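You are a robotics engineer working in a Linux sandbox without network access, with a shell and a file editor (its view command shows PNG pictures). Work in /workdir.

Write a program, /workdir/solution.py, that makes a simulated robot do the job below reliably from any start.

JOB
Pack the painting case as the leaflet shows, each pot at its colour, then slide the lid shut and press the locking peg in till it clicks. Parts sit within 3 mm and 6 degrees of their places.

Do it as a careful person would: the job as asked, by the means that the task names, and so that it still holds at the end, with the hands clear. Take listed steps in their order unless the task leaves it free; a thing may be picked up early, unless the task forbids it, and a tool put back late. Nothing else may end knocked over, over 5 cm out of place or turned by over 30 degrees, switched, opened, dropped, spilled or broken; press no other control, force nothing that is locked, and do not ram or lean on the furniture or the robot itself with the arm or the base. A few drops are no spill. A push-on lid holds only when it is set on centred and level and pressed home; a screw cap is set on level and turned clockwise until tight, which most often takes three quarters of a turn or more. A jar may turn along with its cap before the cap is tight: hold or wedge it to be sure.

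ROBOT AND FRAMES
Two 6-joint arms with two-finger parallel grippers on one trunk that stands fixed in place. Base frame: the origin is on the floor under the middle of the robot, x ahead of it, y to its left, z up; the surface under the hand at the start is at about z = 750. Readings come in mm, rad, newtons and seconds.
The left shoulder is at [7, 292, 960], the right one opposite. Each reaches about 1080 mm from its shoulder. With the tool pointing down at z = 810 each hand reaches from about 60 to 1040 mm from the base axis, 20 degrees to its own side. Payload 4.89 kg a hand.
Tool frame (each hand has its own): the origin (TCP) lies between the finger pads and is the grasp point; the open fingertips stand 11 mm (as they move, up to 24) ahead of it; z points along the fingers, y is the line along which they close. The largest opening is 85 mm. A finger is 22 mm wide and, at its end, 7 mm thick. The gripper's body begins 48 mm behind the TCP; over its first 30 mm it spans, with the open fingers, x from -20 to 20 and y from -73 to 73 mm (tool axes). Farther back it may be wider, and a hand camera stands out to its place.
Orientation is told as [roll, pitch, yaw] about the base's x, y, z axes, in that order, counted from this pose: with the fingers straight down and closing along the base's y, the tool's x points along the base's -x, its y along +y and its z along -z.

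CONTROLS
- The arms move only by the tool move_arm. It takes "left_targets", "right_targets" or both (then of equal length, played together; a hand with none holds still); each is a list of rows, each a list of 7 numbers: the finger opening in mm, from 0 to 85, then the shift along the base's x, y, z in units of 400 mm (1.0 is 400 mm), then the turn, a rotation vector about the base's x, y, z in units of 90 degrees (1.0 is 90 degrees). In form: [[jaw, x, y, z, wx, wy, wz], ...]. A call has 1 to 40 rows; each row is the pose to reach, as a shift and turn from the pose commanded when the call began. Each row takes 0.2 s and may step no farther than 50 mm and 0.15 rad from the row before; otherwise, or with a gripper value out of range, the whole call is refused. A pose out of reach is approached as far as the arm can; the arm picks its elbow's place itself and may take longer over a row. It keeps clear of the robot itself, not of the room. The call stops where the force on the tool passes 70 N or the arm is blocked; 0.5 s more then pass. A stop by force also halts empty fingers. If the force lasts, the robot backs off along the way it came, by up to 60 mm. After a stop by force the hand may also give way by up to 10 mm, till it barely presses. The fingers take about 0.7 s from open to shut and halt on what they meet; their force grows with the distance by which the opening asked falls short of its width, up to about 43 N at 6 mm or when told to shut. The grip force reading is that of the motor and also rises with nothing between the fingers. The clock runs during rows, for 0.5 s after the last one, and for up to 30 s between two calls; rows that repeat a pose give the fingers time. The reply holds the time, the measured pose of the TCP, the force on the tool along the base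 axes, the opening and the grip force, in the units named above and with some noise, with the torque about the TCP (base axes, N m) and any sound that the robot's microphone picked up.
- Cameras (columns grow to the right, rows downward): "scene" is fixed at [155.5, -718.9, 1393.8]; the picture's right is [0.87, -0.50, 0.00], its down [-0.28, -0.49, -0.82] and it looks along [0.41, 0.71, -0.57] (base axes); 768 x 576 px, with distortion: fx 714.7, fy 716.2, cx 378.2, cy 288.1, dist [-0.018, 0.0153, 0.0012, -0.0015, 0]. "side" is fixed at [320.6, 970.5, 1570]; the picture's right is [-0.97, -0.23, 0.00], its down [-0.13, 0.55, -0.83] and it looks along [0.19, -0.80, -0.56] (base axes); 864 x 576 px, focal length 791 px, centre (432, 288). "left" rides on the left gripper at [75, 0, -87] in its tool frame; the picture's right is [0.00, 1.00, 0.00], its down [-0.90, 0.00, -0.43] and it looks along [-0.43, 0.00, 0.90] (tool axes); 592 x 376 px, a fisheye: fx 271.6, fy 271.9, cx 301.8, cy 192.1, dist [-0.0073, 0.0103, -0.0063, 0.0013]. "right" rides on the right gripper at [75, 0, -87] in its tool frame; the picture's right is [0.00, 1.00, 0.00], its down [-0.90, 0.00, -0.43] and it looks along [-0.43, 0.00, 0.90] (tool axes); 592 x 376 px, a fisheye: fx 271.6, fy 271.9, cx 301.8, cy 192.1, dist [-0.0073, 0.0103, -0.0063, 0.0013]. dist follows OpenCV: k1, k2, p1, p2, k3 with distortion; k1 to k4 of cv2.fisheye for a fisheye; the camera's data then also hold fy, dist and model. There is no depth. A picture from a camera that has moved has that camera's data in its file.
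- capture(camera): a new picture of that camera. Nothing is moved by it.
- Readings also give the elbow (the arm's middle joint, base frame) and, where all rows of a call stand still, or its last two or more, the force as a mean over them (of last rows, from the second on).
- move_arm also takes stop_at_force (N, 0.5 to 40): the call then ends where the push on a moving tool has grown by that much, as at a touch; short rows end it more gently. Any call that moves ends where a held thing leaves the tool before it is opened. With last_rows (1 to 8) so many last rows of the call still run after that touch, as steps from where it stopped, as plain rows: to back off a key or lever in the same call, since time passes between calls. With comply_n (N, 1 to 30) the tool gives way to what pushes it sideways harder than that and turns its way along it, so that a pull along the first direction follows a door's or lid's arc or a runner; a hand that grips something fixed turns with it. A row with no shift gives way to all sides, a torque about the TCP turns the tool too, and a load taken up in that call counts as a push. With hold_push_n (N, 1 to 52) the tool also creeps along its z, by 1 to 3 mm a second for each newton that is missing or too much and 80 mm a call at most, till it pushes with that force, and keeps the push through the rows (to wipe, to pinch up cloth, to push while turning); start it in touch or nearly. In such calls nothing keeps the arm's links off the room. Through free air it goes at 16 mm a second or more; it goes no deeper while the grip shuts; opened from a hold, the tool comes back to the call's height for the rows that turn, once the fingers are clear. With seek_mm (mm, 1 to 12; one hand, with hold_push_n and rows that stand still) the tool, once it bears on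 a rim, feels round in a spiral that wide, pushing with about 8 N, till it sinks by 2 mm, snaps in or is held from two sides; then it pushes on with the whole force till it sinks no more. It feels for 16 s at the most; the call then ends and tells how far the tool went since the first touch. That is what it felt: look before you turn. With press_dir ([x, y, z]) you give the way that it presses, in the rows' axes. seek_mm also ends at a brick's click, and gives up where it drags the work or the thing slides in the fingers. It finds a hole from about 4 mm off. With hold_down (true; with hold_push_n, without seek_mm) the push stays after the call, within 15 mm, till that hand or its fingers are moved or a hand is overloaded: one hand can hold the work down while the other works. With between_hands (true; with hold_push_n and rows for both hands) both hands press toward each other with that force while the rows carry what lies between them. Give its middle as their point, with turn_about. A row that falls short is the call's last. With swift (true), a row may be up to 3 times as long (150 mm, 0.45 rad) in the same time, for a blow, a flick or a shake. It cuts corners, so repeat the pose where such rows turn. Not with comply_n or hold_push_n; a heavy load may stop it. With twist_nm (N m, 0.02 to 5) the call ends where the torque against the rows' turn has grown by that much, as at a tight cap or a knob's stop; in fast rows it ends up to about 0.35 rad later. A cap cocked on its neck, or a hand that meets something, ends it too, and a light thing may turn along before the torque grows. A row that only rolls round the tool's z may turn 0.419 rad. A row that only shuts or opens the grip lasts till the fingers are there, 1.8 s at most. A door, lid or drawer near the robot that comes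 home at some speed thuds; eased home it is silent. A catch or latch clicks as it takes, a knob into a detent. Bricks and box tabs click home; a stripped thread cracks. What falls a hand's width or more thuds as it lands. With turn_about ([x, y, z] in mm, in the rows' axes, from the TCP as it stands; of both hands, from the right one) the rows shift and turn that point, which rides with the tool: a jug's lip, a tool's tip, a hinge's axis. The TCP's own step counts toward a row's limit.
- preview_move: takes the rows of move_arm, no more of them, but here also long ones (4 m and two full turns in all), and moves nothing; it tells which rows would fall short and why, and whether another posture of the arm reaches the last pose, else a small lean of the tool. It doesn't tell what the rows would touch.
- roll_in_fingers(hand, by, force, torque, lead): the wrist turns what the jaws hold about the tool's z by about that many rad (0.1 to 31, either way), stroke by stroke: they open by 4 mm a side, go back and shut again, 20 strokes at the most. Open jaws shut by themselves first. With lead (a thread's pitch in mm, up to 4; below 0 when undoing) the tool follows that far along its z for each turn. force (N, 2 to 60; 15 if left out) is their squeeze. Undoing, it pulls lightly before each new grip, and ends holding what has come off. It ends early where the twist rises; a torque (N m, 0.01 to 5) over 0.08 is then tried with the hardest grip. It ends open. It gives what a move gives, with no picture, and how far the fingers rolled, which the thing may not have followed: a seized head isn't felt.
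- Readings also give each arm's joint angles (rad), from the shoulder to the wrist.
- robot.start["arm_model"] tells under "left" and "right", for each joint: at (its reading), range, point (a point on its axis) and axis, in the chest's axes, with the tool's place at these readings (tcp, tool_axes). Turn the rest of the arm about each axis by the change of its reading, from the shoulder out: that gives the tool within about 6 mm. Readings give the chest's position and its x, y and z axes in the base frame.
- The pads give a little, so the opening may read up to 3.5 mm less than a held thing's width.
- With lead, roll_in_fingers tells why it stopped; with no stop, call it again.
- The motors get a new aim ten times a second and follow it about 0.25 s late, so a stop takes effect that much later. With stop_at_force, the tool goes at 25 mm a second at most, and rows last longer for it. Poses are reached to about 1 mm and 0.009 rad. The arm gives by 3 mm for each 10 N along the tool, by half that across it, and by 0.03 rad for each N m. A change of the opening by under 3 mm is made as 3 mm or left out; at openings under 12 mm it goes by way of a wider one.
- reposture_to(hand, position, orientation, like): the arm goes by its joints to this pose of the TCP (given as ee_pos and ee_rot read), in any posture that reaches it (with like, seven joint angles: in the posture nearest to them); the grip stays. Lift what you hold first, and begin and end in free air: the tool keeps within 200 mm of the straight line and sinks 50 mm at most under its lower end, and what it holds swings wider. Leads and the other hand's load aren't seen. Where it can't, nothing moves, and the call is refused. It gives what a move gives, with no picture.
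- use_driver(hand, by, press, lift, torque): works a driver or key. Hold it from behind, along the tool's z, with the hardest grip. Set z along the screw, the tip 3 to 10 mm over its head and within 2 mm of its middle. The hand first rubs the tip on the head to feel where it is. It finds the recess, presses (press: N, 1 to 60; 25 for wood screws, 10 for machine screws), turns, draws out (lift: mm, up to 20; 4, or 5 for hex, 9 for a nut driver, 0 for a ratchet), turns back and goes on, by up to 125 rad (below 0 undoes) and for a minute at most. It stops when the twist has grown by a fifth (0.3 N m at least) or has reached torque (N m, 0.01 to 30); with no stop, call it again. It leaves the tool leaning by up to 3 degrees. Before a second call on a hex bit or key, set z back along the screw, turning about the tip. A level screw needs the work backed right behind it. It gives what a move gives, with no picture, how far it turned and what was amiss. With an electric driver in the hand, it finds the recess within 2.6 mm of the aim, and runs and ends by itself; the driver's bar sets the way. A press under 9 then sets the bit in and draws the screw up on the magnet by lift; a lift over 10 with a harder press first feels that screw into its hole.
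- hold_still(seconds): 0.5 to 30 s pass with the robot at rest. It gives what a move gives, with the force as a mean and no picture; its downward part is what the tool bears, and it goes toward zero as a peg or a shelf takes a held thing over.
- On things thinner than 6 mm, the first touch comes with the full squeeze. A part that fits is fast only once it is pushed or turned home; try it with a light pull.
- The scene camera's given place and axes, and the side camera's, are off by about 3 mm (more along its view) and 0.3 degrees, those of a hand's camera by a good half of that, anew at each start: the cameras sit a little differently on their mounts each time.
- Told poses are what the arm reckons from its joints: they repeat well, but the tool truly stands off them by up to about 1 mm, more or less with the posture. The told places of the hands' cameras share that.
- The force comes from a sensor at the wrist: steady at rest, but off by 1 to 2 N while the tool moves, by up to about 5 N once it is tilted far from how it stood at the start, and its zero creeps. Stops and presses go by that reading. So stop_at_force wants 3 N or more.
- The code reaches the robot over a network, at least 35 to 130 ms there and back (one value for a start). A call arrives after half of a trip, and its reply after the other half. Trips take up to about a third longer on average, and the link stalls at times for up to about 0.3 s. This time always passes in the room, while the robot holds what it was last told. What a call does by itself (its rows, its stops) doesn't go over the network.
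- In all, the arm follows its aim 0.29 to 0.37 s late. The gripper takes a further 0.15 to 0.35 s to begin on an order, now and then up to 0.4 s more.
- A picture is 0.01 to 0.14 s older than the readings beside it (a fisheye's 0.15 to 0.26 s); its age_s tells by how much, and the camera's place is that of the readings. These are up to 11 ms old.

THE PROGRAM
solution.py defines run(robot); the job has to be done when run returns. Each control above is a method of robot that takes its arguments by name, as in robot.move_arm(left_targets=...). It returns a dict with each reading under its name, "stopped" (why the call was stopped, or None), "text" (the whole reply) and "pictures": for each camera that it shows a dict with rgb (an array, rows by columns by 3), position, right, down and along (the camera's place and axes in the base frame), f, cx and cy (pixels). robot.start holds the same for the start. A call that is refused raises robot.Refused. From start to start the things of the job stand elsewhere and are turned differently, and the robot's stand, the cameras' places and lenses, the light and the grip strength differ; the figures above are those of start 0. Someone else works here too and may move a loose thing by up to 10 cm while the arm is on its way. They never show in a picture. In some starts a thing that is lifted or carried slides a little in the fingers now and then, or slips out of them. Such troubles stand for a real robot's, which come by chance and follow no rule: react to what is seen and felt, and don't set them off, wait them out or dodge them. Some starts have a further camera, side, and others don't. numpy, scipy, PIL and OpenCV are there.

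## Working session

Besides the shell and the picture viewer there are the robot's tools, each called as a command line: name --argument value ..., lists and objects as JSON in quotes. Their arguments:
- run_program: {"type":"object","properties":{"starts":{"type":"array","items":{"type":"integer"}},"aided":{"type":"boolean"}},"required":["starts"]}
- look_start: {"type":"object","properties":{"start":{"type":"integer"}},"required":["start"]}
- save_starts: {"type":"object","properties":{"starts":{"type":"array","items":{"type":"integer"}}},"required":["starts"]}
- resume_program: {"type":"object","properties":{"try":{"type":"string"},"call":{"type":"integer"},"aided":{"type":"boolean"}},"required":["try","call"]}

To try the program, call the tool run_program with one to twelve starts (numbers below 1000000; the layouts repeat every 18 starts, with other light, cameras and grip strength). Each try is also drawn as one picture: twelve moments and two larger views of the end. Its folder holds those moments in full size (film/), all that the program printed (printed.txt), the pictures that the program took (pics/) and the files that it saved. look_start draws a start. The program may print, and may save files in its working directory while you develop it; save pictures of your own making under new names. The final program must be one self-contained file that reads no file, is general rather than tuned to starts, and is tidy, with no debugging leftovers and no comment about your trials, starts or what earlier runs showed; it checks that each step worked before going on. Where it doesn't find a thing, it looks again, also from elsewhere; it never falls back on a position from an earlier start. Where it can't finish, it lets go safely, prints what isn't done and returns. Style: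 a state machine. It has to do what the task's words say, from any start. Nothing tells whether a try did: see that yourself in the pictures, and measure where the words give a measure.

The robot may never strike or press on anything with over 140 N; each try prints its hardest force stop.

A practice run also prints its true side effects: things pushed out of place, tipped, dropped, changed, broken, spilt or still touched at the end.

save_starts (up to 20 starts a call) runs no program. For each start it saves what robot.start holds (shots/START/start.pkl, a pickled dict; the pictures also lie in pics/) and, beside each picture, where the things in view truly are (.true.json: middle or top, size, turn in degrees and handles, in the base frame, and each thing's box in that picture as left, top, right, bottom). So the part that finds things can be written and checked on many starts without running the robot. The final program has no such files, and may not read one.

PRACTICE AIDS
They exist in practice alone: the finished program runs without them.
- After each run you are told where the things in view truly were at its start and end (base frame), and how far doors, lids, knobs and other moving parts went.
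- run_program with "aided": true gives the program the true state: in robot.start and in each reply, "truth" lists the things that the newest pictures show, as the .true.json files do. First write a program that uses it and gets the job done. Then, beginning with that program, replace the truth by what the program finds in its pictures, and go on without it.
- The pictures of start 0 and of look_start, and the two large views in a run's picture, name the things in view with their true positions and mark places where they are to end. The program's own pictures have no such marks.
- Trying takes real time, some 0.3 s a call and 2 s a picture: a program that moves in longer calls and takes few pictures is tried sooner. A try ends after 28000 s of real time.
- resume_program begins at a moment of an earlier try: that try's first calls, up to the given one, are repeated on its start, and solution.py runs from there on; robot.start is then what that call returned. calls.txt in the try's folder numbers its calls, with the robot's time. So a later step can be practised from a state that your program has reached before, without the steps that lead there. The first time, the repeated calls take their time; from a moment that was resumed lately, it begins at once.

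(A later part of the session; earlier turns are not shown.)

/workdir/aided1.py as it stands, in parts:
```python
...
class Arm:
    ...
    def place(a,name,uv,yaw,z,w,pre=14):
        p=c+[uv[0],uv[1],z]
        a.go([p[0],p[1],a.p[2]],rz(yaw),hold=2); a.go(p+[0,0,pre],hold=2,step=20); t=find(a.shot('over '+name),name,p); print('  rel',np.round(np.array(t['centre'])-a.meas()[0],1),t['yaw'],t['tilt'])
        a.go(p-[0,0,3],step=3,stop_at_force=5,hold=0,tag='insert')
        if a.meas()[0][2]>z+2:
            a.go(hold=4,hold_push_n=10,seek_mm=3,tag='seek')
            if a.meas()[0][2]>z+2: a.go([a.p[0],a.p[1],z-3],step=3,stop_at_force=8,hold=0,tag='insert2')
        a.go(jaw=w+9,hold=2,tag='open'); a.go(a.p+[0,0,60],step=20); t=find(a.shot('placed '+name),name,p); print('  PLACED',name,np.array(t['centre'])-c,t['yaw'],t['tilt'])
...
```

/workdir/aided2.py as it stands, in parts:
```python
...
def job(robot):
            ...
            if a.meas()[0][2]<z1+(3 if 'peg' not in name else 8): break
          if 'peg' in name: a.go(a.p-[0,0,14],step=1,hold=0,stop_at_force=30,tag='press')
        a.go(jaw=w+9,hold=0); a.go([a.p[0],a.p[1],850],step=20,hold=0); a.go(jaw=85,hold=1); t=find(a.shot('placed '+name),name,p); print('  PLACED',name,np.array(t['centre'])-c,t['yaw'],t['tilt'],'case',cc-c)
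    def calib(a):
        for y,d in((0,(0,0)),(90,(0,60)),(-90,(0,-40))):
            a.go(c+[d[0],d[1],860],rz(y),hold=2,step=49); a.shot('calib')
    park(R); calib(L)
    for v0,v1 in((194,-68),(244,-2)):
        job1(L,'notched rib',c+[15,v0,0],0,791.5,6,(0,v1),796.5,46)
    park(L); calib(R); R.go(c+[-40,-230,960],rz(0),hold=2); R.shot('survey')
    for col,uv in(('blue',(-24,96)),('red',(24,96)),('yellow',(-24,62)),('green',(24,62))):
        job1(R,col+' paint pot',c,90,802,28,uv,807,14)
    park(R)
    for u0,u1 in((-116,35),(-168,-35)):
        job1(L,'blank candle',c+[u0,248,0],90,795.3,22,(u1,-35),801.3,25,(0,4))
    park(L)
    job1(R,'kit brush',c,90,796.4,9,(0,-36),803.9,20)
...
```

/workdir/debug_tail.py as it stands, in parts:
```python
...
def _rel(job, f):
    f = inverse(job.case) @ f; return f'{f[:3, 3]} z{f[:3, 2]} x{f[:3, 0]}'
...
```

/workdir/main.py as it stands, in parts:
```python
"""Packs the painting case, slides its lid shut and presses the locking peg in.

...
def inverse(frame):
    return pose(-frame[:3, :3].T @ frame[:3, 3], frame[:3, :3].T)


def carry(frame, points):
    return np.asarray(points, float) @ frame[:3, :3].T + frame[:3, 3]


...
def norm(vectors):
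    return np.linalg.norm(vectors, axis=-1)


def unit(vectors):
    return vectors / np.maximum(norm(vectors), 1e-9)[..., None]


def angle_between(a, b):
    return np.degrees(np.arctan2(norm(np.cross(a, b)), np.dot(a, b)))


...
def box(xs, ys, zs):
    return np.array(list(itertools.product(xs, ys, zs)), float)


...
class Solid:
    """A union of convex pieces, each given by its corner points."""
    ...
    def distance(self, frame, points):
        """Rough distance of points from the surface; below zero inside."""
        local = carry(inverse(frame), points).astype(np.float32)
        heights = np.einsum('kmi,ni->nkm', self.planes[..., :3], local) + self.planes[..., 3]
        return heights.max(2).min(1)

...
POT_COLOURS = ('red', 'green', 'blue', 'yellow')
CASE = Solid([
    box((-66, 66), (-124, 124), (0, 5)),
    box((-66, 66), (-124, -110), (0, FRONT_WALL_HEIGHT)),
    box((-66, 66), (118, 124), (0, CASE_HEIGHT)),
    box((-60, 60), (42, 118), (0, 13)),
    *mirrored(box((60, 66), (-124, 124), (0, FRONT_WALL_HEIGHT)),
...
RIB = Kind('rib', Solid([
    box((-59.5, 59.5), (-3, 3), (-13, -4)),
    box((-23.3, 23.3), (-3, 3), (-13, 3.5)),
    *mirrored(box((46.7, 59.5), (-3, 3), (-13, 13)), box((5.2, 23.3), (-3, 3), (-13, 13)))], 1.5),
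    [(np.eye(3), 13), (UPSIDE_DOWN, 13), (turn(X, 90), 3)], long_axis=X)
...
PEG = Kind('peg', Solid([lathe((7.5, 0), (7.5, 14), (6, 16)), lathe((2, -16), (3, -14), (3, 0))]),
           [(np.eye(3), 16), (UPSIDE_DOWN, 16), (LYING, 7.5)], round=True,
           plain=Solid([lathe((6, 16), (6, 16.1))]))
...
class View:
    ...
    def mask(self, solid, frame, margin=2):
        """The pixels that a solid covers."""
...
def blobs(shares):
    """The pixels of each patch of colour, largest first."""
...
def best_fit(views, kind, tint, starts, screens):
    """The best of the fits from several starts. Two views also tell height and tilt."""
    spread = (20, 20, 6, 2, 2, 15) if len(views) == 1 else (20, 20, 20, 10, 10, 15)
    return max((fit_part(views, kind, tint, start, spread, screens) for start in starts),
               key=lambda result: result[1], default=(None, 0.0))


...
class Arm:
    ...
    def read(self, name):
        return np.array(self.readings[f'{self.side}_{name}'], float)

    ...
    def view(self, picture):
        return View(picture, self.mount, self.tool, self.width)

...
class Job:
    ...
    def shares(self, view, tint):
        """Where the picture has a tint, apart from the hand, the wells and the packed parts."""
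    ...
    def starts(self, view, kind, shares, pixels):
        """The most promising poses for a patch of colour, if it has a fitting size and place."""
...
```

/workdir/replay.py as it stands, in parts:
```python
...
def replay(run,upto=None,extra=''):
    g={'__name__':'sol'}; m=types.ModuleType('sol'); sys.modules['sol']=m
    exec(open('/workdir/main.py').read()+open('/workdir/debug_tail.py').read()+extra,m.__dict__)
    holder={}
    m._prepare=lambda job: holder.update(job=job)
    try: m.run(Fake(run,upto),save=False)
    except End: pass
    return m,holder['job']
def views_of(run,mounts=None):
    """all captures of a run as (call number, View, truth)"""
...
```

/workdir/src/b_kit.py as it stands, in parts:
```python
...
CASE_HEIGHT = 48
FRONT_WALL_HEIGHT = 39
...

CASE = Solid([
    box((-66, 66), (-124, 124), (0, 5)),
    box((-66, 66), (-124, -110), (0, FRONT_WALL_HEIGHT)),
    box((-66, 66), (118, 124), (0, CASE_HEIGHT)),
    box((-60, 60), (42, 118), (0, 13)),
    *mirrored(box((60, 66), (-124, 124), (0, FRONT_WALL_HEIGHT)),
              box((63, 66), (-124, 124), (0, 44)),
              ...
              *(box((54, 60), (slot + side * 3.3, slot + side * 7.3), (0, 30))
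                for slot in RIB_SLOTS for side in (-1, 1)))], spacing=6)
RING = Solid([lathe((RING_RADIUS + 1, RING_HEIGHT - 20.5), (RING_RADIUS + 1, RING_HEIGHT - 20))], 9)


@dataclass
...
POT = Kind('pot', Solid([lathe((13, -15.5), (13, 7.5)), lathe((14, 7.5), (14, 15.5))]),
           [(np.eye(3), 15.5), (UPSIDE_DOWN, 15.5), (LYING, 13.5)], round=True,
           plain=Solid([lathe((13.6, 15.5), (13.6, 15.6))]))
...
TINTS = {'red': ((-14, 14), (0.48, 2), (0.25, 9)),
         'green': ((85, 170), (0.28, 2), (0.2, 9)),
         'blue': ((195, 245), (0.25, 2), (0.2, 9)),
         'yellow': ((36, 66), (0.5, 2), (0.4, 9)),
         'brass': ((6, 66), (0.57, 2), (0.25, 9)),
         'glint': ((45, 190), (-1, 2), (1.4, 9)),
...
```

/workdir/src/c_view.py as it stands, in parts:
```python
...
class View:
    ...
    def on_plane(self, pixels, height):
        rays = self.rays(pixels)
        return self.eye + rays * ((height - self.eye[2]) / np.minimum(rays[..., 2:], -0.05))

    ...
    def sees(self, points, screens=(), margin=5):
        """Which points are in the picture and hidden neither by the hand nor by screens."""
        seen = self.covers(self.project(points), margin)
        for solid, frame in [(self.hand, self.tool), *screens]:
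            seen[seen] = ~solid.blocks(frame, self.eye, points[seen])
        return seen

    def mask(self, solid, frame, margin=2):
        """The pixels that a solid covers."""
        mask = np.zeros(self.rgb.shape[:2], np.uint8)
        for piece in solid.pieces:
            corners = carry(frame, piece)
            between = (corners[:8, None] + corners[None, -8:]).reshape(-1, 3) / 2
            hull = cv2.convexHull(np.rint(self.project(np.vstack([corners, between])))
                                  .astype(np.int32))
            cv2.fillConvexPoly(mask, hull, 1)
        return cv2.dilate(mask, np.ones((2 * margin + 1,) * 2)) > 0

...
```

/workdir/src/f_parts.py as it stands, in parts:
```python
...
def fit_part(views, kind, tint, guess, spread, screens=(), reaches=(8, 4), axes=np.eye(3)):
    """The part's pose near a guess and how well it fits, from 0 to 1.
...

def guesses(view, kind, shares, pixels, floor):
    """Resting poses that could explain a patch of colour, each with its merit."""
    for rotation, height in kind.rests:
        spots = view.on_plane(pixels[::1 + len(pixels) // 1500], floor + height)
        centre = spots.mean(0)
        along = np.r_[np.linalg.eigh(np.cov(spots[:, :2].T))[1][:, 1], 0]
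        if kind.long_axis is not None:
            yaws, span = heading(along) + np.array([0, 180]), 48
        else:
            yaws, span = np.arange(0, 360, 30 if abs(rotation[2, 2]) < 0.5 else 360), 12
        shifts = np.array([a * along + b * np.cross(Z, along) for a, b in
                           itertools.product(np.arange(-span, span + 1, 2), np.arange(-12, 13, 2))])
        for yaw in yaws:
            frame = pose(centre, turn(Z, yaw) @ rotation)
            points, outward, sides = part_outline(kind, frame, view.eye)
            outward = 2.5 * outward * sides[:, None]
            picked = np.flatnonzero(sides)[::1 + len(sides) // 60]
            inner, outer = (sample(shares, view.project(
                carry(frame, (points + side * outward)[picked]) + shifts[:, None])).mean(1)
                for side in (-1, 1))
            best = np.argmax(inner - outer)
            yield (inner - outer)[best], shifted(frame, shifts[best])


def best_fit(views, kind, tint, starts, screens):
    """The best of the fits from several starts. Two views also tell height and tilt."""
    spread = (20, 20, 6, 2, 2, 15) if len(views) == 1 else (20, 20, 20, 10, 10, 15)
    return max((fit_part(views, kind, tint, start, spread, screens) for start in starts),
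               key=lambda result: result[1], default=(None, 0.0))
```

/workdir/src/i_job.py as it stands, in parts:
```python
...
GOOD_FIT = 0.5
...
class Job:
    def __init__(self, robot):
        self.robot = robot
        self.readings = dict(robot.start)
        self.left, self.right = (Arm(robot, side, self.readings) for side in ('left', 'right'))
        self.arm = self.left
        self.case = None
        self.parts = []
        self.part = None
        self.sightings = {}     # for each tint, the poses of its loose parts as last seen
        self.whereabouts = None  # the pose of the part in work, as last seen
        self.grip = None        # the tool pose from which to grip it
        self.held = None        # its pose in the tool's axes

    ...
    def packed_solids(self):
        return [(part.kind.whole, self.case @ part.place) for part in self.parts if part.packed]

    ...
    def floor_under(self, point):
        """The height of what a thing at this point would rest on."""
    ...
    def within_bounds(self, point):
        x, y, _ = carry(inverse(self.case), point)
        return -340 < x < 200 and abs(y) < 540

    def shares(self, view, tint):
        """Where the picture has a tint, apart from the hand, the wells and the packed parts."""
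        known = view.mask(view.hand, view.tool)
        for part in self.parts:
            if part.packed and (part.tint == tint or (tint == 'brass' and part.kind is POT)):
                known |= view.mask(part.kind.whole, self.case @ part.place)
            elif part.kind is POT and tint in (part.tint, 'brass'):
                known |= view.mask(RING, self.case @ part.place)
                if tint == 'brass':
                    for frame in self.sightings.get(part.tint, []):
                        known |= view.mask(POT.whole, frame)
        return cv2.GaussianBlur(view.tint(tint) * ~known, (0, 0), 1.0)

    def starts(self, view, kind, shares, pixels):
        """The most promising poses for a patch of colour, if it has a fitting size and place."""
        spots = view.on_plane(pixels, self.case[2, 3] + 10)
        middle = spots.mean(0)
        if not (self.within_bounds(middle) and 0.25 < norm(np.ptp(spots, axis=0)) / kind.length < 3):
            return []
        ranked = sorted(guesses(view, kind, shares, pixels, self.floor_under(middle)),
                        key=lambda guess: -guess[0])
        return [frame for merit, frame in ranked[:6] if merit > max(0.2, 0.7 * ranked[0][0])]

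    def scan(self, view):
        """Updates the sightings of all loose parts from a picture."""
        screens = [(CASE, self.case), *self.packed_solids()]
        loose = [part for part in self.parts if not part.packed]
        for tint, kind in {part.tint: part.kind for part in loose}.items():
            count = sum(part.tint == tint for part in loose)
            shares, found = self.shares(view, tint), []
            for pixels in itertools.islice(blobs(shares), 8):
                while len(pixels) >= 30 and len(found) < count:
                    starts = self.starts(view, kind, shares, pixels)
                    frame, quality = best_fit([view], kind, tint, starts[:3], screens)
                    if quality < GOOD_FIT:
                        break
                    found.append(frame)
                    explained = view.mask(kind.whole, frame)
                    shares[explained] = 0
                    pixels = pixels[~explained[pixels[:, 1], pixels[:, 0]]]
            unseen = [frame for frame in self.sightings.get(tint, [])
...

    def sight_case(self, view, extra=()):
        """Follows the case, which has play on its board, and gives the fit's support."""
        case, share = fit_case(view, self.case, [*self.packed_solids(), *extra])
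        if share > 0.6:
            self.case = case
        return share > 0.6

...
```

View /workdir/a.png

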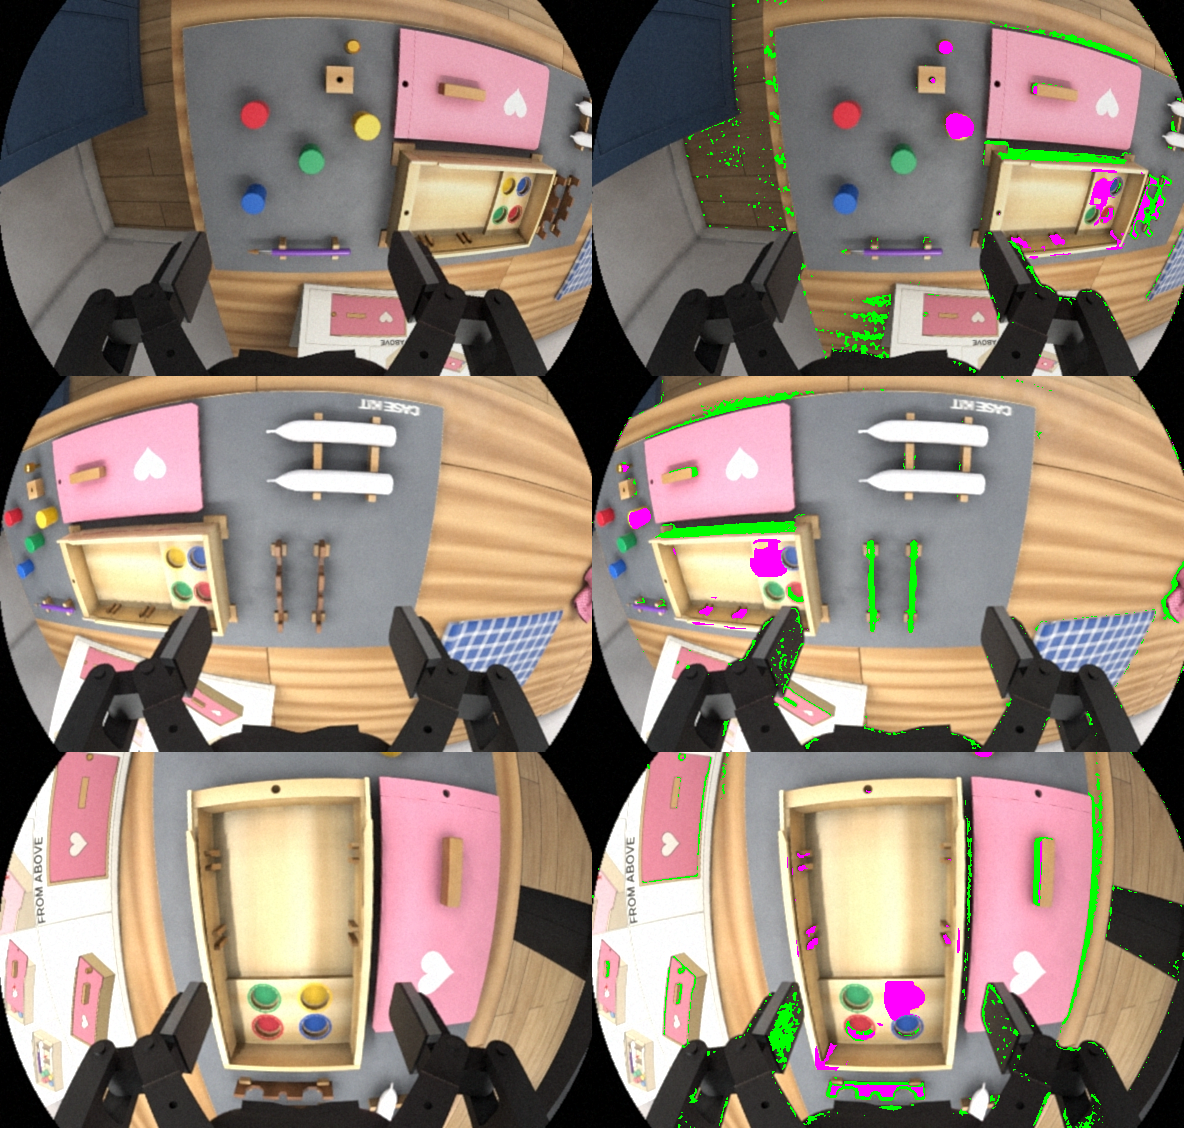

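```bash
cd /workdir && cat > t9.py <<'EOF'
from replay import *
import time
rows=[];tiles=[]
def feats(view,kind,tint,frame,screens):
    m=view.mask(kind.body,frame,0); k=np.ones((3,3),np.uint8)
    hid=view.mask(view.hand,view.tool)
    inner=(cv2.erode(m.astype(np.uint8),k)>0)&~hid
    ring=view.mask(kind.whole,frame,4)&~view.mask(kind.whole,frame,2)&~hid
    t=view.tint(tint); h,s,b=view.colour
    if inner.sum()<3: return [0]*5
    return t[inner].mean(),t[ring].mean(),np.median(h[inner]),np.median(s[inner]),np.median(b[inner])
for run in sys.argv[1:]:
    m,job=replay(run,22)
    for n,s,v,t in views_of(run,{'left':job.left.mount,'right':job.right.mount}):
        if n not in (11,22,24,5,16): continue
        for tint,kind,name in (('brown',RIB,'notched rib'),('brass',PEG,'locking peg')):
            job.sightings={k:x for k,x in job.sightings.items() if k in POT_COLOURS}
            sh=job.shares(v,tint)
            for px in list(blobs(sh))[:8]:
                st=job.starts(v,kind,sh,px)
                f,q=best_fit([v],kind,tint,st[:3],[(CASE,job.case)])
                if q<.35: continue
                tr=[np.array(x['centre']) for x in t if x['name']==name]
                ok=any(norm(np.cross(unit(f[:3,3]-v.eye),c-v.eye))<8 for c in tr)
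                d=f[:3,3]-v.eye
                print(run[-2:],n,tint,'TRUE ' if ok else 'false',round(q,2),np.array(feats(v,kind,tint,f,[])),'d',int(norm(d)),'ang',int(angle_between(d,-Z)),carry(inverse(job.case),f[:3,3]).round(),'pen',CASE.distance(job.case,carry(f,kind.whole.edges)).min().round(1))
EOF
python3 t9.py 007_start0 007_start1 007_start2 007_start3 | sort -k3,4 -s
```

```text
t0 11 brass TRUE  0.65 [ 0.8   0.   40.46  0.66  1.73] d 303 ang 11 [-183. -188.    7.] pen 109.5
t1 11 brass TRUE  0.69 [ 0.83  0.   40.57  0.66  1.83] d 307 ang 14 [-202. -185.    4.] pen 128.4
t2 11 brass TRUE  0.9 [ 0.96  0.   40.14  0.69  1.5 ] d 302 ang 7 [-105. -248.    4.] pen 117.0
t3 11 brass TRUE  0.75 [ 0.8   0.   39.74  0.67  1.91] d 310 ang 14 [-127. -164.    7.] pen 53.6
t0 5 brass false 0.56 [ 0.64  0.05 24.5   0.61  0.65] d 358 ang 58 [-36. 269.  -2.] pen 129.0
t0 5 brass false 0.42 [ 0.37  0.31 45.87  0.29  1.98] d 205 ang 35 [-8. 65. 21.] pen 0.7
t0 11 brass false 0.57 [ 0.89  0.2  23.94  0.6   0.75] d 565 ang 58 [ 29. 206.   7.] pen 74.3
t0 11 brass false 0.71 [ 0.39  0.07 31.88  0.54  0.95] d 398 ang 43 [ 57. -64.  15.] pen -2.9
t0 11 brass false 0.42 [ 0.68  0.05 24.24  0.59  0.7 ] d 601 ang 60 [  6. 260.   8.] pen 123.2
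t0 11 brass false 0.63 [ 0.39  0.09 28.07  0.56  0.83] d 546 ang 57 [-34. 204.   7.] pen 63.9
t0 16 brass false 0.47 [ 0.71  0.2  24.31  0.59  0.63] d 311 ang 54 [ 27. 201.   7.] pen 69.8
t0 16 brass false 0.41 [ 0.51  0.15 32.35  0.55  1.02] d 221 ang 39 [62.  3. 17.] pen -2.9
t0 16 brass false 0.36 [ 0.42  0.32 54.5   0.22  1.79] d 200 ang 35 [-8. 63. 24.] pen 3.2
t0 16 brass false 0.46 [ 0.65  0.06 24.53  0.58  0.61] d 331 ang 58 [ -3. 241.  13.] pen 105.7
t0 16 brass false 0.59 [ 0.24  0.08 29.03  0.49  0.85] d 274 ang 51 [-36. 180.  16.] pen 48.1
t0 16 brass false 0.35 [ 0.41  0.03 24.95  0.55  0.82] d 326 ang 56 [ 71. 200.  10.] pen 61.2
t0 22 brass false 0.48 [ 0.13  0.14 26.45  0.38  1.47] d 329 ang 32 [-57.  72.  23.] pen -2.9
t0 22 brass false 0.67 [ 0.63  0.09 32.07  0.56  1.  ] d 418 ang 46 [62. -1. 16.] pen -2.9
t0 24 brass false 0.53 [ 0.81  0.13 23.78  0.6   0.63] d 334 ang 49 [  8. 187.  18.] pen 55.8
t0 24 brass false 0.71 [ 0.37  0.07 32.08  0.55  0.97] d 237 ang 25 [64. -7. 22.] pen -3.0
t0 24 brass false 0.35 [ 0.94  0.3  53.88  0.33  1.82] d 226 ang 29 [-11.  46.  39.] pen 18.8
t0 24 brass false 0.63 [ 0.4   0.01 27.01  0.53  0.75] d 345 ang 49 [-37. 195.  10.] pen 53.6
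t0 24 brass false 0.43 [ 0.33  0.02 25.86  0.51  0.83] d 360 ang 50 [ 66. 199.   6.] pen 58.4
t0 24 brass false 0.57 [ 0.24  0.04 33.67  0.48  1.32] d 231 ang 18 [-61.  -2.  17.] pen -3.0
t0 24 brass false 0.73 [ 0.25  0.02 33.88  0.47  1.33] d 218 ang 20 [-61.  -1.  31.] pen -3.0
t1 11 brass false 0.85 [ 0.51  0.12 39.45  0.36  1.54] d 553 ang 57 [ 96. 159.   7.] pen 28.9
t1 11 brass false 0.59 [ 0.09  0.09 31.52  0.38  1.6 ] d 403 ang 48 [-62.  47.  33.] pen -3.0
t1 11 brass false 0.57 [ 0.61  0.24 25.18  0.62  0.8 ] d 543 ang 57 [-33. 204.  11.] pen 62.8
t1 16 brass false 0.48 [ 0.91  0.24 24.7   0.63  0.66] d 331 ang 58 [  7. 238.  14.] pen 99.8
t1 16 brass false 0.54 [ 0.7   0.15 24.46  0.62  0.74] d 358 ang 58 [-35. 272.   1.] pen 131.0
t1 16 brass false 0.43 [ 0.58  0.19 23.95  0.6   0.8 ] d 389 ang 60 [ 80. 270.  -3.] pen 133.3
t1 16 brass false 0.55 [ 0.19  0.13 34.16  0.51  0.88] d 261 ang 48 [ 56. 116.  15.] pen -6.3
t1 22 brass false 0.59 [ 0.72  0.06 31.43  0.58  1.  ] d 418 ang 46 [61. -1. 16.] pen -3.0
t2 5 brass false 0.42 [ 0.78  0.15 24.32  0.6   0.59] d 347 ang 58 [ 10. 254.   5.] pen 113.4
t2 5 brass false 0.5 [ 0.63  0.06 24.3   0.61  0.63] d 346 ang 57 [-37. 260.   1.] pen 120.4
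t2 5 brass false 0.44 [ 0.57  0.03 23.88  0.6   0.66] d 385 ang 61 [ 80. 269.  -1.] pen 131.5
t2 11 brass false 0.53 [ 0.95  0.21 24.28  0.62  0.8 ] d 565 ang 58 [ 28. 205.   8.] pen 73.9
t2 11 brass false 0.86 [ 0.29  0.11 41.09  0.3   1.66] d 558 ang 57 [ 96. 161.   6.] pen 29.0
t2 11 brass false 0.35 [ 0.72  0.06 24.21  0.59  0.71] d 611 ang 61 [  9. 268.   9.] pen 127.6
t2 11 brass false 0.58 [ 0.43  0.07 27.67  0.58  0.82] d 547 ang 57 [-33. 203.   8.] pen 62.2
t2 16 brass false 0.42 [ 0.72  0.1  24.17  0.59  0.66] d 289 ang 54 [  6. 184.  19.] pen 52.9
t2 16 brass false 0.42 [ 0.44  0.31 64.49  0.18  1.77] d 214 ang 36 [-5. 70. 16.] pen -4.7
t2 16 brass false 0.5 [ 0.64  0.05 24.37  0.58  0.66] d 343 ang 58 [ -1. 248.  10.] pen 111.2
t2 16 brass false 0.55 [ 0.23  0.09 30.34  0.48  0.87] d 273 ang 51 [-37. 175.  20.] pen 43.4
t2 16 brass false 0.46 [ 0.52  0.02 24.52  0.57  0.81] d 350 ang 57 [ 80. 215.  -1.] pen 78.1
t2 16 brass false 0.38 [ 0.24  0.11 33.01  0.44  1.32] d 280 ang 52 [ 35. 158.  17.] pen 26.4
t2 22 brass false 0.43 [ 0.55  0.39 59.55  0.23  1.81] d 351 ang 37 [-13.  55.  24.] pen 3.4
t2 22 brass false 0.58 [ 0.62  0.07 32.03  0.55  1.05] d 419 ang 46 [62. -2. 16.] pen -3.0
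t2 24 brass false 0.5 [ 0.72  0.01 30.27  0.62  0.75] d 226 ang 36 [ 56. -12.  30.] pen -3.0
t2 24 brass false 0.37 [ 0.98  0.31 54.33  0.28  1.95] d 250 ang 44 [-8. 43. 32.] pen 11.2
t2 24 brass false 0.57 [ 0.37  0.   31.94  0.52  1.01] d 230 ang 35 [-54.  -6.  24.] pen -2.0
t2 24 brass false 0.59 [ 0.42  0.09 35.24  0.46  1.39] d 368 ang 57 [  3. 178.  14.] pen 40.7
t3 5 brass false 0.41 [ 0.43  0.08 31.6   0.56  1.3 ] d 297 ang 52 [ 59. 163.   8.] pen 26.4
t3 11 brass false 0.48 [ 0.62  0.12 24.27  0.6   0.62] d 594 ang 59 [  4. 254.   8.] pen 114.6
t3 11 brass false 0.38 [ 1.    0.47 47.16  0.67  2.29] d 304 ang 17 [ -59. -218.   17.] pen 86.1
t3 11 brass false 0.64 [ 0.79  0.1  30.37  0.61  0.9 ] d 427 ang 46 [58. -1. 16.] pen -2.9
t3 11 brass false 0.55 [ 0.6   0.14 25.4   0.62  0.75] d 544 ang 56 [-36. 205.  10.] pen 64.6
t3 11 brass false 0.74 [ 0.55  0.09 25.45  0.5   0.75] d 582 ang 58 [-29. 249.   7.] pen 108.5
t3 16 brass false 0.48 [ 0.85  0.12 24.31  0.6   0.58] d 339 ang 58 [ -2. 248.  10.] pen 111.7
t3 22 brass false 0.94 [ 0.86  0.05 35.78  0.67  1.09] d 508 ang 54 [-130. -195.    8.] pen 56.1
t3 22 brass false 0.43 [ 0.74  0.23 48.63  0.26  1.95] d 321 ang 34 [-18.  89.  40.] pen 10.9
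t3 24 brass false 0.65 [ 0.49  0.03 26.6   0.56  0.62] d 355 ang 48 [-39. 202.   4.] pen 60.5
t3 24 brass false 0.41 [ 0.34  0.04 32.15  0.53  0.96] d 232 ang 24 [56. -5. 28.] pen -3.0
t0 11 brown TRUE  0.84 [ 0.86  0.21 24.88  0.53  0.63] d 604 ang 60 [ 20. 257.   6.] pen 127.3
t0 22 brown TRUE  0.76 [ 0.97  0.01 23.97  0.4   0.97] d 336 ang 29 [ 17. 244.  10.] pen 116.9
t0 22 brown TRUE  0.74 [ 0.95  0.02 23.82  0.36  1.05] d 337 ang 29 [ 17. 193.  10.] pen 65.6
t0 24 brown TRUE  0.81 [ 0.88  0.01 23.78  0.55  0.67] d 346 ang 49 [ 15. 196.  12.] pen 67.9
t1 11 brown TRUE  0.84 [ 0.89  0.22 24.09  0.56  0.64] d 605 ang 60 [ 22. 259.   5.] pen 128.7
t1 22 brown TRUE  0.75 [ 0.91  0.01 23.23  0.39  1.13] d 336 ang 29 [ 16. 194.  11.] pen 66.6
t1 22 brown TRUE  0.75 [ 0.93  0.02 23.41  0.42  1.03] d 336 ang 29 [ 17. 244.  10.] pen 117.1
t2 11 brown TRUE  0.84 [ 0.89  0.21 24.01  0.53  0.64] d 605 ang 60 [ 19. 256.   7.] pen 126.6
t2 22 brown TRUE  0.81 [ 0.92  0.   23.77  0.4   0.91] d 336 ang 30 [ 15. 243.  11.] pen 116.0
t2 22 brown TRUE  0.77 [ 0.88  0.01 23.75  0.36  1.03] d 338 ang 30 [ 16. 193.  10.] pen 65.7
t2 24 brown TRUE  0.43 [ 0.67  0.01 24.16  0.46  0.69] d 388 ang 59 [ 16. 201.  12.] pen 50.7
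t3 11 brown TRUE  0.8 [ 0.9   0.21 24.44  0.57  0.6 ] d 599 ang 59 [ 18. 255.   7.] pen 125.9
t3 22 brown TRUE  0.79 [ 0.96  0.01 23.58  0.42  0.91] d 338 ang 29 [ 16. 244.   9.] pen 116.4
t3 22 brown TRUE  0.76 [ 0.93  0.01 23.35  0.37  1.03] d 343 ang 29 [ 18. 192.   5.] pen 64.4
t3 24 brown TRUE  0.84 [ 0.88  0.   23.76  0.59  0.59] d 346 ang 48 [ 15. 195.  12.] pen 67.6
t0 5 brown false 0.97 [ 0.33  0.03 32.43  0.33  1.45] d 183 ang 18 [-65.  24.  14.] pen -3.0
t0 11 brown false 0.73 [ 0.76  0.08 25.34  0.43  1.22] d 335 ang 37 [-71. -52.  38.] pen 1.3
t0 11 brown false 0.77 [ 0.62  0.09 25.84  0.3   1.03] d 394 ang 41 [-214.   16.    9.] pen 143.6
t0 16 brown false 0.93 [ 0.22  0.02 36.84  0.33  1.48] d 158 ang 3 [-65. -30.  29.] pen -3.0
t0 16 brown false 0.65 [ 0.22  0.02 34.91  0.29  1.44] d 212 ang 34 [-64.  89.  13.] pen -2.9
t0 22 brown false 0.75 [ 0.9   0.08 23.16  0.42  1.19] d 354 ang 42 [-70.  -4.  39.] pen -1.2
t0 22 brown false 0.78 [ 0.49  0.22 27.4   0.31  0.85] d 326 ang 33 [-208.   51.   29.] pen 136.6
t0 22 brown false 0.81 [ 0.49  0.17 27.78  0.32  0.86] d 369 ang 40 [-210.  -10.   20.] pen 139.2
t0 24 brown false 0.65 [ 0.39  0.06 29.16  0.44  1.3 ] d 316 ang 42 [-231.  -17.    3.] pen 151.1
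t0 24 brown false 0.45 [ 0.35  0.01 30.47  0.49  1.5 ] d 329 ang 29 [-186.  -71.  -50.] pen 105.6
t1 5 brown false 0.39 [ 0.68  0.39 24.48  0.54  0.68] d 361 ang 58 [ 40. 258.  -3.] pen 106.6
t1 11 brown false 0.66 [ 0.52  0.06 24.64  0.37  1.41] d 376 ang 37 [-236.  -27.    5.] pen 158.3
t1 11 brown false 0.39 [ 0.36  0.01 29.61  0.39  1.32] d 364 ang 41 [-67. -12.  30.] pen -2.7
t1 16 brown false 0.37 [ 0.58  0.4  23.84  0.36  0.76] d 341 ang 58 [ 33. 238.   8.] pen 99.6
t1 22 brown false 0.84 [ 0.63  0.02 25.93  0.5   1.25] d 412 ang 43 [-237.  -47.    1.] pen 158.4
t1 22 brown false 0.74 [ 0.61  0.01 27.53  0.4   1.23] d 339 ang 37 [-72.  27.  35.] pen -0.4
t2 5 brown false 0.39 [ 0.66  0.44 23.78  0.49  0.59] d 329 ang 58 [ 27. 232.  15.] pen 79.4
t2 5 brown false 0.46 [ 0.19  0.01 37.27  0.33  1.58] d 158 ang 4 [-63. -38.  28.] pen -2.6
t2 11 brown false 0.84 [ 0.84  0.1  23.49  0.43  1.21] d 363 ang 41 [-67. -17.  32.] pen -3.0
t2 11 brown false 0.79 [ 0.7   0.11 26.07  0.32  1.07] d 376 ang 41 [-210.   -4.   20.] pen 140.5
t2 16 brown false 0.39 [ 0.67  0.46 24.21  0.46  0.76] d 299 ang 56 [ 16. 198.  25.] pen 68.3
t2 22 brown false 0.72 [ 0.88  0.09 22.96  0.43  1.18] d 332 ang 36 [-70.  38.  35.] pen -0.7
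t2 22 brown false 0.73 [ 0.43  0.16 27.99  0.33  0.91] d 313 ang 27 [-210.   87.   24.] pen 138.8
t2 22 brown false 0.67 [ 0.44  0.08 28.53  0.33  0.92] d 414 ang 45 [-213.  -71.   11.] pen 142.7
t2 24 brown false 0.41 [ 0.35  0.   30.62  0.45  1.57] d 259 ang 42 [-144.  -26.   19.] pen 70.8
t2 24 brown false 0.51 [ 0.22  0.03 30.06  0.41  1.49] d 324 ang 49 [-234.  -39.   -0.] pen 165.0
t3 11 brown false 0.95 [ 0.98  0.06 22.93  0.41  1.24] d 389 ang 43 [-68.  18.  25.] pen -3.0
t3 11 brown false 0.56 [ 0.48  0.11 26.43  0.26  1.1 ] d 373 ang 42 [-207.    9.   33.] pen 135.1
t3 16 brown false 0.95 [ 0.14  0.01 37.64  0.33  1.49] d 162 ang 8 [-64.  -8.  28.] pen -2.7
t3 22 brown false 0.74 [ 0.87  0.06 24.8   0.42  1.17] d 351 ang 41 [-72.  -2.  42.] pen 0.5
t3 22 brown false 0.48 [ 0.45  0.15 28.31  0.49  0.97] d 335 ang 27 [-217.   81.    7.] pen 144.1
t3 24 brown false 0.62 [ 0.41  0.06 28.89  0.44  1.34] d 316 ang 42 [-227.   -6.    7.] pen 147.2
t3 24 brown false 0.49 [ 0.46  0.   25.17  0.42  1.24] d 289 ang 28 [-156.  -83.  -15.] pen 81.5
t3 24 brown false 0.47 [ 0.17  0.05 35.95  0.16  1.54] d 303 ang 37 [162. -96.  -0.] pen 86.7
calls 22 cpu 4
calls 22 cpu 4
calls 22 cpu 4
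calls 22 cpu 4
22 Stopping: the rib lies so that it cannot be gripped
```

```bash
cd /workdir && python3 - <<'EOF'
import re
def sub(f,a,b,n=1):
    s=open(f).read(); assert s.count(a)>=1,(f,a); open(f,'w').write(s.replace(a,b) if n==0 else s.replace(a,b,n))
sub('src/b_kit.py','''CASE = Solid([
    box((-66, 66), (-124, 124), (0, 5)),
    box((-66, 66), (-124, -110), (0, FRONT_WALL_HEIGHT)),
    box((-66, 66), (118, 124), (0, CASE_HEIGHT)),
    box((-60, 60), (42, 118), (0, 13)),
''','''WALLS = Solid([
    box((-66, 66), (-124, -110), (0, FRONT_WALL_HEIGHT)),
    box((-66, 66), (118, 124), (0, CASE_HEIGHT)),
''')
sub('src/b_kit.py','''for side in (-1, 1)))], spacing=6)
''','''for side in (-1, 1)))], spacing=6)
CASE = Solid([*WALLS.pieces, box((-66, 66), (-124, 124), (0, 5)),
              box((-60, 60), (42, 118), (0, 13))], spacing=6)
''')
sub('src/f_parts.py','''def guesses(''','''def likeness(view, kind, tint, frame, screens):
    """How well a part's colour fills its shape in the picture and ends around it, from 0 to 1."""
    hidden = view.mask(view.hand, view.tool)
    inside = ~cv2.dilate((~view.mask(kind.body, frame, 0)).astype(np.uint8), None).astype(bool)
    if kind.marks:
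        inside &= ~view.mask(kind.marks, frame)
    around = view.mask(kind.whole, frame, 4) & ~view.mask(kind.whole, frame, 2)
    fill, spill = (view.tint(tint)[area & ~hidden].sum() / max(1, (area & ~hidden).sum())
                   for area in (inside, around))
    return min(1, fill / 0.75) * (1 - spill)


def guesses(''')
s=open('src/f_parts.py').read()
i=s.index('def best_fit')
s=s[:i]+'''def best_fit(views, kind, tint, starts, screens):
    """The best of the fits from several starts. Two views also tell height and tilt."""
    spread = (20, 20, 6, 2, 2, 15) if len(views) == 1 else (20, 20, 20, 10, 10, 15)

    def merit(result):
        upright = kind.long_axis is not Z and result[0][2, 2] > 0.9
        return result[1] + upright * (0.08 if len(views) == 1 else 0.02)

    return max((fit_part(views, kind, tint, start, spread, screens) for start in starts),
               key=merit, default=(None, 0.0))


'''
s=s.replace("def likeness(view, kind, tint, frame, screens)","def likeness(view, kind, tint, frame)")
open('src/f_parts.py','w').write(s)
s=open('src/i_job.py').read()
i=s.index('    def shares(self'); j=s.index('    def sight_case')
s=s[:i]+'''    def shares(self, view, tint):
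        """Where the picture has a tint, apart from known things that have much the same."""
        known = [(view.hand, view.tool, 2)]
        known += [(part.kind.whole, self.case @ part.place, 2) for part in self.parts
                  if part.packed and (tint in (part.tint, 'brass'))]
        known += [(RING, self.case @ part.place, 2) for part in self.parts
                  if part.kind is POT and not part.packed and tint in (part.tint, 'brass')]
        if tint in ('brown', 'brass'):
            known += [(WALLS, self.case, 2)]
            known += [(part.kind.whole, frame, 4) for part in self.parts
                      if part.tint not in (tint, 'brass') for frame in self.sightings[part.tint]]
        unknown = ~np.any([view.mask(*thing) for thing in known], axis=0)
        return cv2.GaussianBlur(view.tint(tint) * unknown, (0, 0), 1.0)

    def starts(self, view, kind, shares, pixels):
        """The most promising poses for a patch of colour, if it has a fitting size and place."""
        spots = view.on_plane(pixels, self.case[2, 3] + 10)
        middle, size = spots.mean(0), norm(np.ptp(spots, axis=0)) / kind.length
        if not (self.within_bounds(middle) and view.faces(middle) and 0.25 < size < 3):
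            return []
        ranked = sorted(guesses(view, kind, shares, pixels, self.floor_under(middle)),
                        key=lambda guess: -guess[0])
        return [frame for merit, frame in ranked[:6] if merit > max(0.2, 0.7 * ranked[0][0])]

    def find_all(self, view, kind, tint, screens):
        """The parts of one kind and tint that a picture shows, the likeliest first."""
        shares, found = self.shares(view, tint), []
        for pixels in itertools.islice(blobs(shares), 10):
            while len(pixels) >= 30:
                starts = self.starts(view, kind, shares, pixels)
                frame, quality = best_fit([view], kind, tint, starts[:4], screens)
                if quality > GOOD_FIT:
                    quality *= likeness(view, kind, tint, frame)
                if quality <= GOOD_FIT:
                    break
                found.append((quality, frame))
                explained = view.mask(kind.whole, frame)
                shares[explained] = 0
                rest = pixels[~explained[pixels[:, 1], pixels[:, 0]]]
                pixels = rest if len(rest) < 0.8 * len(pixels) else []
        return [frame for _, frame in sorted(found, key=lambda pair: -pair[0])]

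    def scan(self, view):
        """Updates the sightings of all loose parts from a picture."""
        screens = [(CASE, self.case), *self.packed_solids()]
        loose = [part for part in self.parts if not part.packed]
        loose.sort(key=lambda part: (part.kind is PEG, part.kind is RIB))
        for tint, kind in {part.tint: part.kind for part in loose}.items():
            found = self.find_all(view, kind, tint, screens)
            unseen = [frame for frame in self.sightings[tint]
                      if all(norm(frame[:2, 3] - new[:2, 3]) > 20 for new in found)
                      and not (view.faces(frame[:3, 3]) and
                               view.sees(carry(frame, kind.whole.edges[::7]), screens, 15).all())]
            self.sightings[tint] = (found + unseen)[:sum(part.tint == tint for part in loose)]

'''+s[j:]
s=s.replace("self.sightings = {}     #","self.sightings = {tint: [] for tint in TINTS}     #")
open('src/i_job.py','w').write(s)
sub('src/c_view.py','''    def mask(self''','''    def faces(self, point):
        """Whether a point is seen steeply enough to tell what lies there."""
        return angle_between(self.eye - point, Z) < 46

    def mask(self''')
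EOF
cat > t9.py <<'EOF'
from replay import *
for run in sys.argv[1:]:
    m,job=replay(run,22)
    print(run)
    for k,fs in job.sightings.items():
        for f in fs: print('  ',k,m._rel(job,f))
EOF
python3 t9.py 007_start0 007_start1 007_start2 007_start3 | cut -c1-70
```

```text
calls 22 cpu 3
007_start0
   red [-111.14 -288.8    15.88] z[-0.03  0.03  1.  ] x[1.   0.01 0.03
   green [ -57.94 -229.63    9.11] z[-0.    0.01  1.  ] x[ 1.   -0.03 
   blue [  -7.43 -298.33   10.46] z[-0.02  0.02  1.  ] x[ 0.99 -0.12  
   yellow [ -98.29 -170.78   13.8 ] z[-0.02 -0.02  1.  ] x[0.99 0.11 0
   brass [-182.7  -187.53    7.02] z[-0.01  0.    1.  ] x[ 1.   -0.08 
   purple [  72.93 -246.27   13.3 ] z[0. 1. 0.] x[ 0.  0. -1.]
   pink [-144.91  -14.55    9.74] z[-0.01 -0.    1.  ] x[1.   0.   0.0
   brown [ 16.5  244.12   9.76] z[ 0.   -0.01  1.  ] x[ 1.  0. -0.]
   brown [ 16.9  193.34   9.56] z[-0.01  0.03  1.  ] x[ 1.   -0.    0.
   white [-167.45  247.72   18.55] z[-0.    1.    0.01] x[-0.02  0.01 
   white [-115.5   247.84   19.23] z[-0.  1.  0.] x[ 0.  0. -1.]
calls 22 cpu 3
007_start1
   red [-104.97 -264.5    11.35] z[-0.08  0.02  1.  ] x[1.   0.01 0.08
   green [ -14.96 -178.27    6.33] z[-0.02  0.01  1.  ] x[1.   0.02 0.
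   blue [ -11.88 -278.1    10.22] z[-0.02  0.02  1.  ] x[1.   0.08 0.0
   yellow [-132.58 -160.29   14.85] z[ 0.01 -0.03  1.  ] x[ 1.   0.1 -
   brass [-201.78 -184.68    5.04] z[0.   0.01 1.  ] x[ 1.   -0.01 -0.
   purple [  74.81 -246.     14.27] z[-0.03  1.    0.04] x[-0.    0.04
   pink [-175.58   41.75    8.38] z[0.01 0.   1.  ] x[ 0.99  0.11 -0.0
   brown [ 15.74 244.07  12.26] z[-0. -0.  1.] x[1. 0. 0.]
   brown [ 15.99 193.64  11.51] z[-0.02  0.03  1.  ] x[-1.    0.   -0.
   white [-167.37  247.84   19.13] z[-0.  1. -0.] x[-0.02 -0.01 -1.  ]
   white [-115.47  247.72   18.79] z[-0.    1.    0.01] x[ 0.    0.01 
calls 22 cpu 3
007_start2
   red [ -14.93 -344.36   12.12] z[-0.02  0.03  1.  ] x[1.   0.04 0.02
   green [  37.9  -188.12    9.83] z[-0.02 -0.01  1.  ] x[1.   0.06 0.
   blue [  24.89 -266.93   11.42] z[-0.03  0.02  1.  ] x[1.   0.02 0.0
   yellow [ -29.13 -223.16   13.35] z[-0.02 -0.01  1.  ] x[1.   0.   0
   brass [-105.1  -248.47    4.21] z[ 0.03 -0.   -1.  ] x[1.   0.03 0.
   purple [  77.9  -246.65   12.15] z[-0.03  1.    0.04] x[ 0.    0.04
   pink [-145.65  -15.11    9.45] z[-0.01 -0.    1.  ] x[1.   0.   0.0
   brown [ 15.08 243.24  11.39] z[0. 0. 1.] x[-1. -0.  0.]
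   brown [ 15.32 192.8   10.82] z[-0.01  0.02  1.  ] x[-1.    0.01 -0.
   white [-168.39  247.16   18.65] z[-0.  1.  0.] x[-0.02  0.   -1.  ]
   white [-116.47  246.88   19.56] z[-0.  1.  0.] x[ 0.  0. -1.]
calls 22 cpu 3
007_start3
   red [ -55.82 -271.44   11.56] z[-0.01  0.03  1.  ] x[ 1.   -0.03  0
   green [ -11.34 -157.1     6.85] z[-0.02  0.01  1.  ] x[0.99 0.16 0.
   blue [   5.11 -255.      9.86] z[-0.02  0.02  1.  ] x[ 1.   -0.02  
   yellow [ -65.32 -225.54   12.33] z[-0.01  0.01  1.  ] x[1.   0.04 0
   brass [-127.22 -163.91    8.6 ] z[-0.01  0.01  1.  ] x[ 1.   -0.06 
   purple [  75.81 -243.74   14.49] z[-0.02  1.    0.02] x[ 0.    0.02
   pink [-145.69  -15.41    9.43] z[-0.   -0.01  1.  ] x[1. 0. 0.]
   brown [ 15.02 243.44  11.8 ] z[0.01 0.   1.  ] x[ 1.    0.   -0.01]
   brown [ 16.25 192.72   9.24] z[-0.02  0.03  1.  ] x[-1.    0.   -0.
   white [-168.54  247.1    18.81] z[-0.    1.    0.01] x[-0.02  0.01 
   white [-116.38  247.43   18.2 ] z[-0.  1.  0.] x[ 0.  0. -1.]
```

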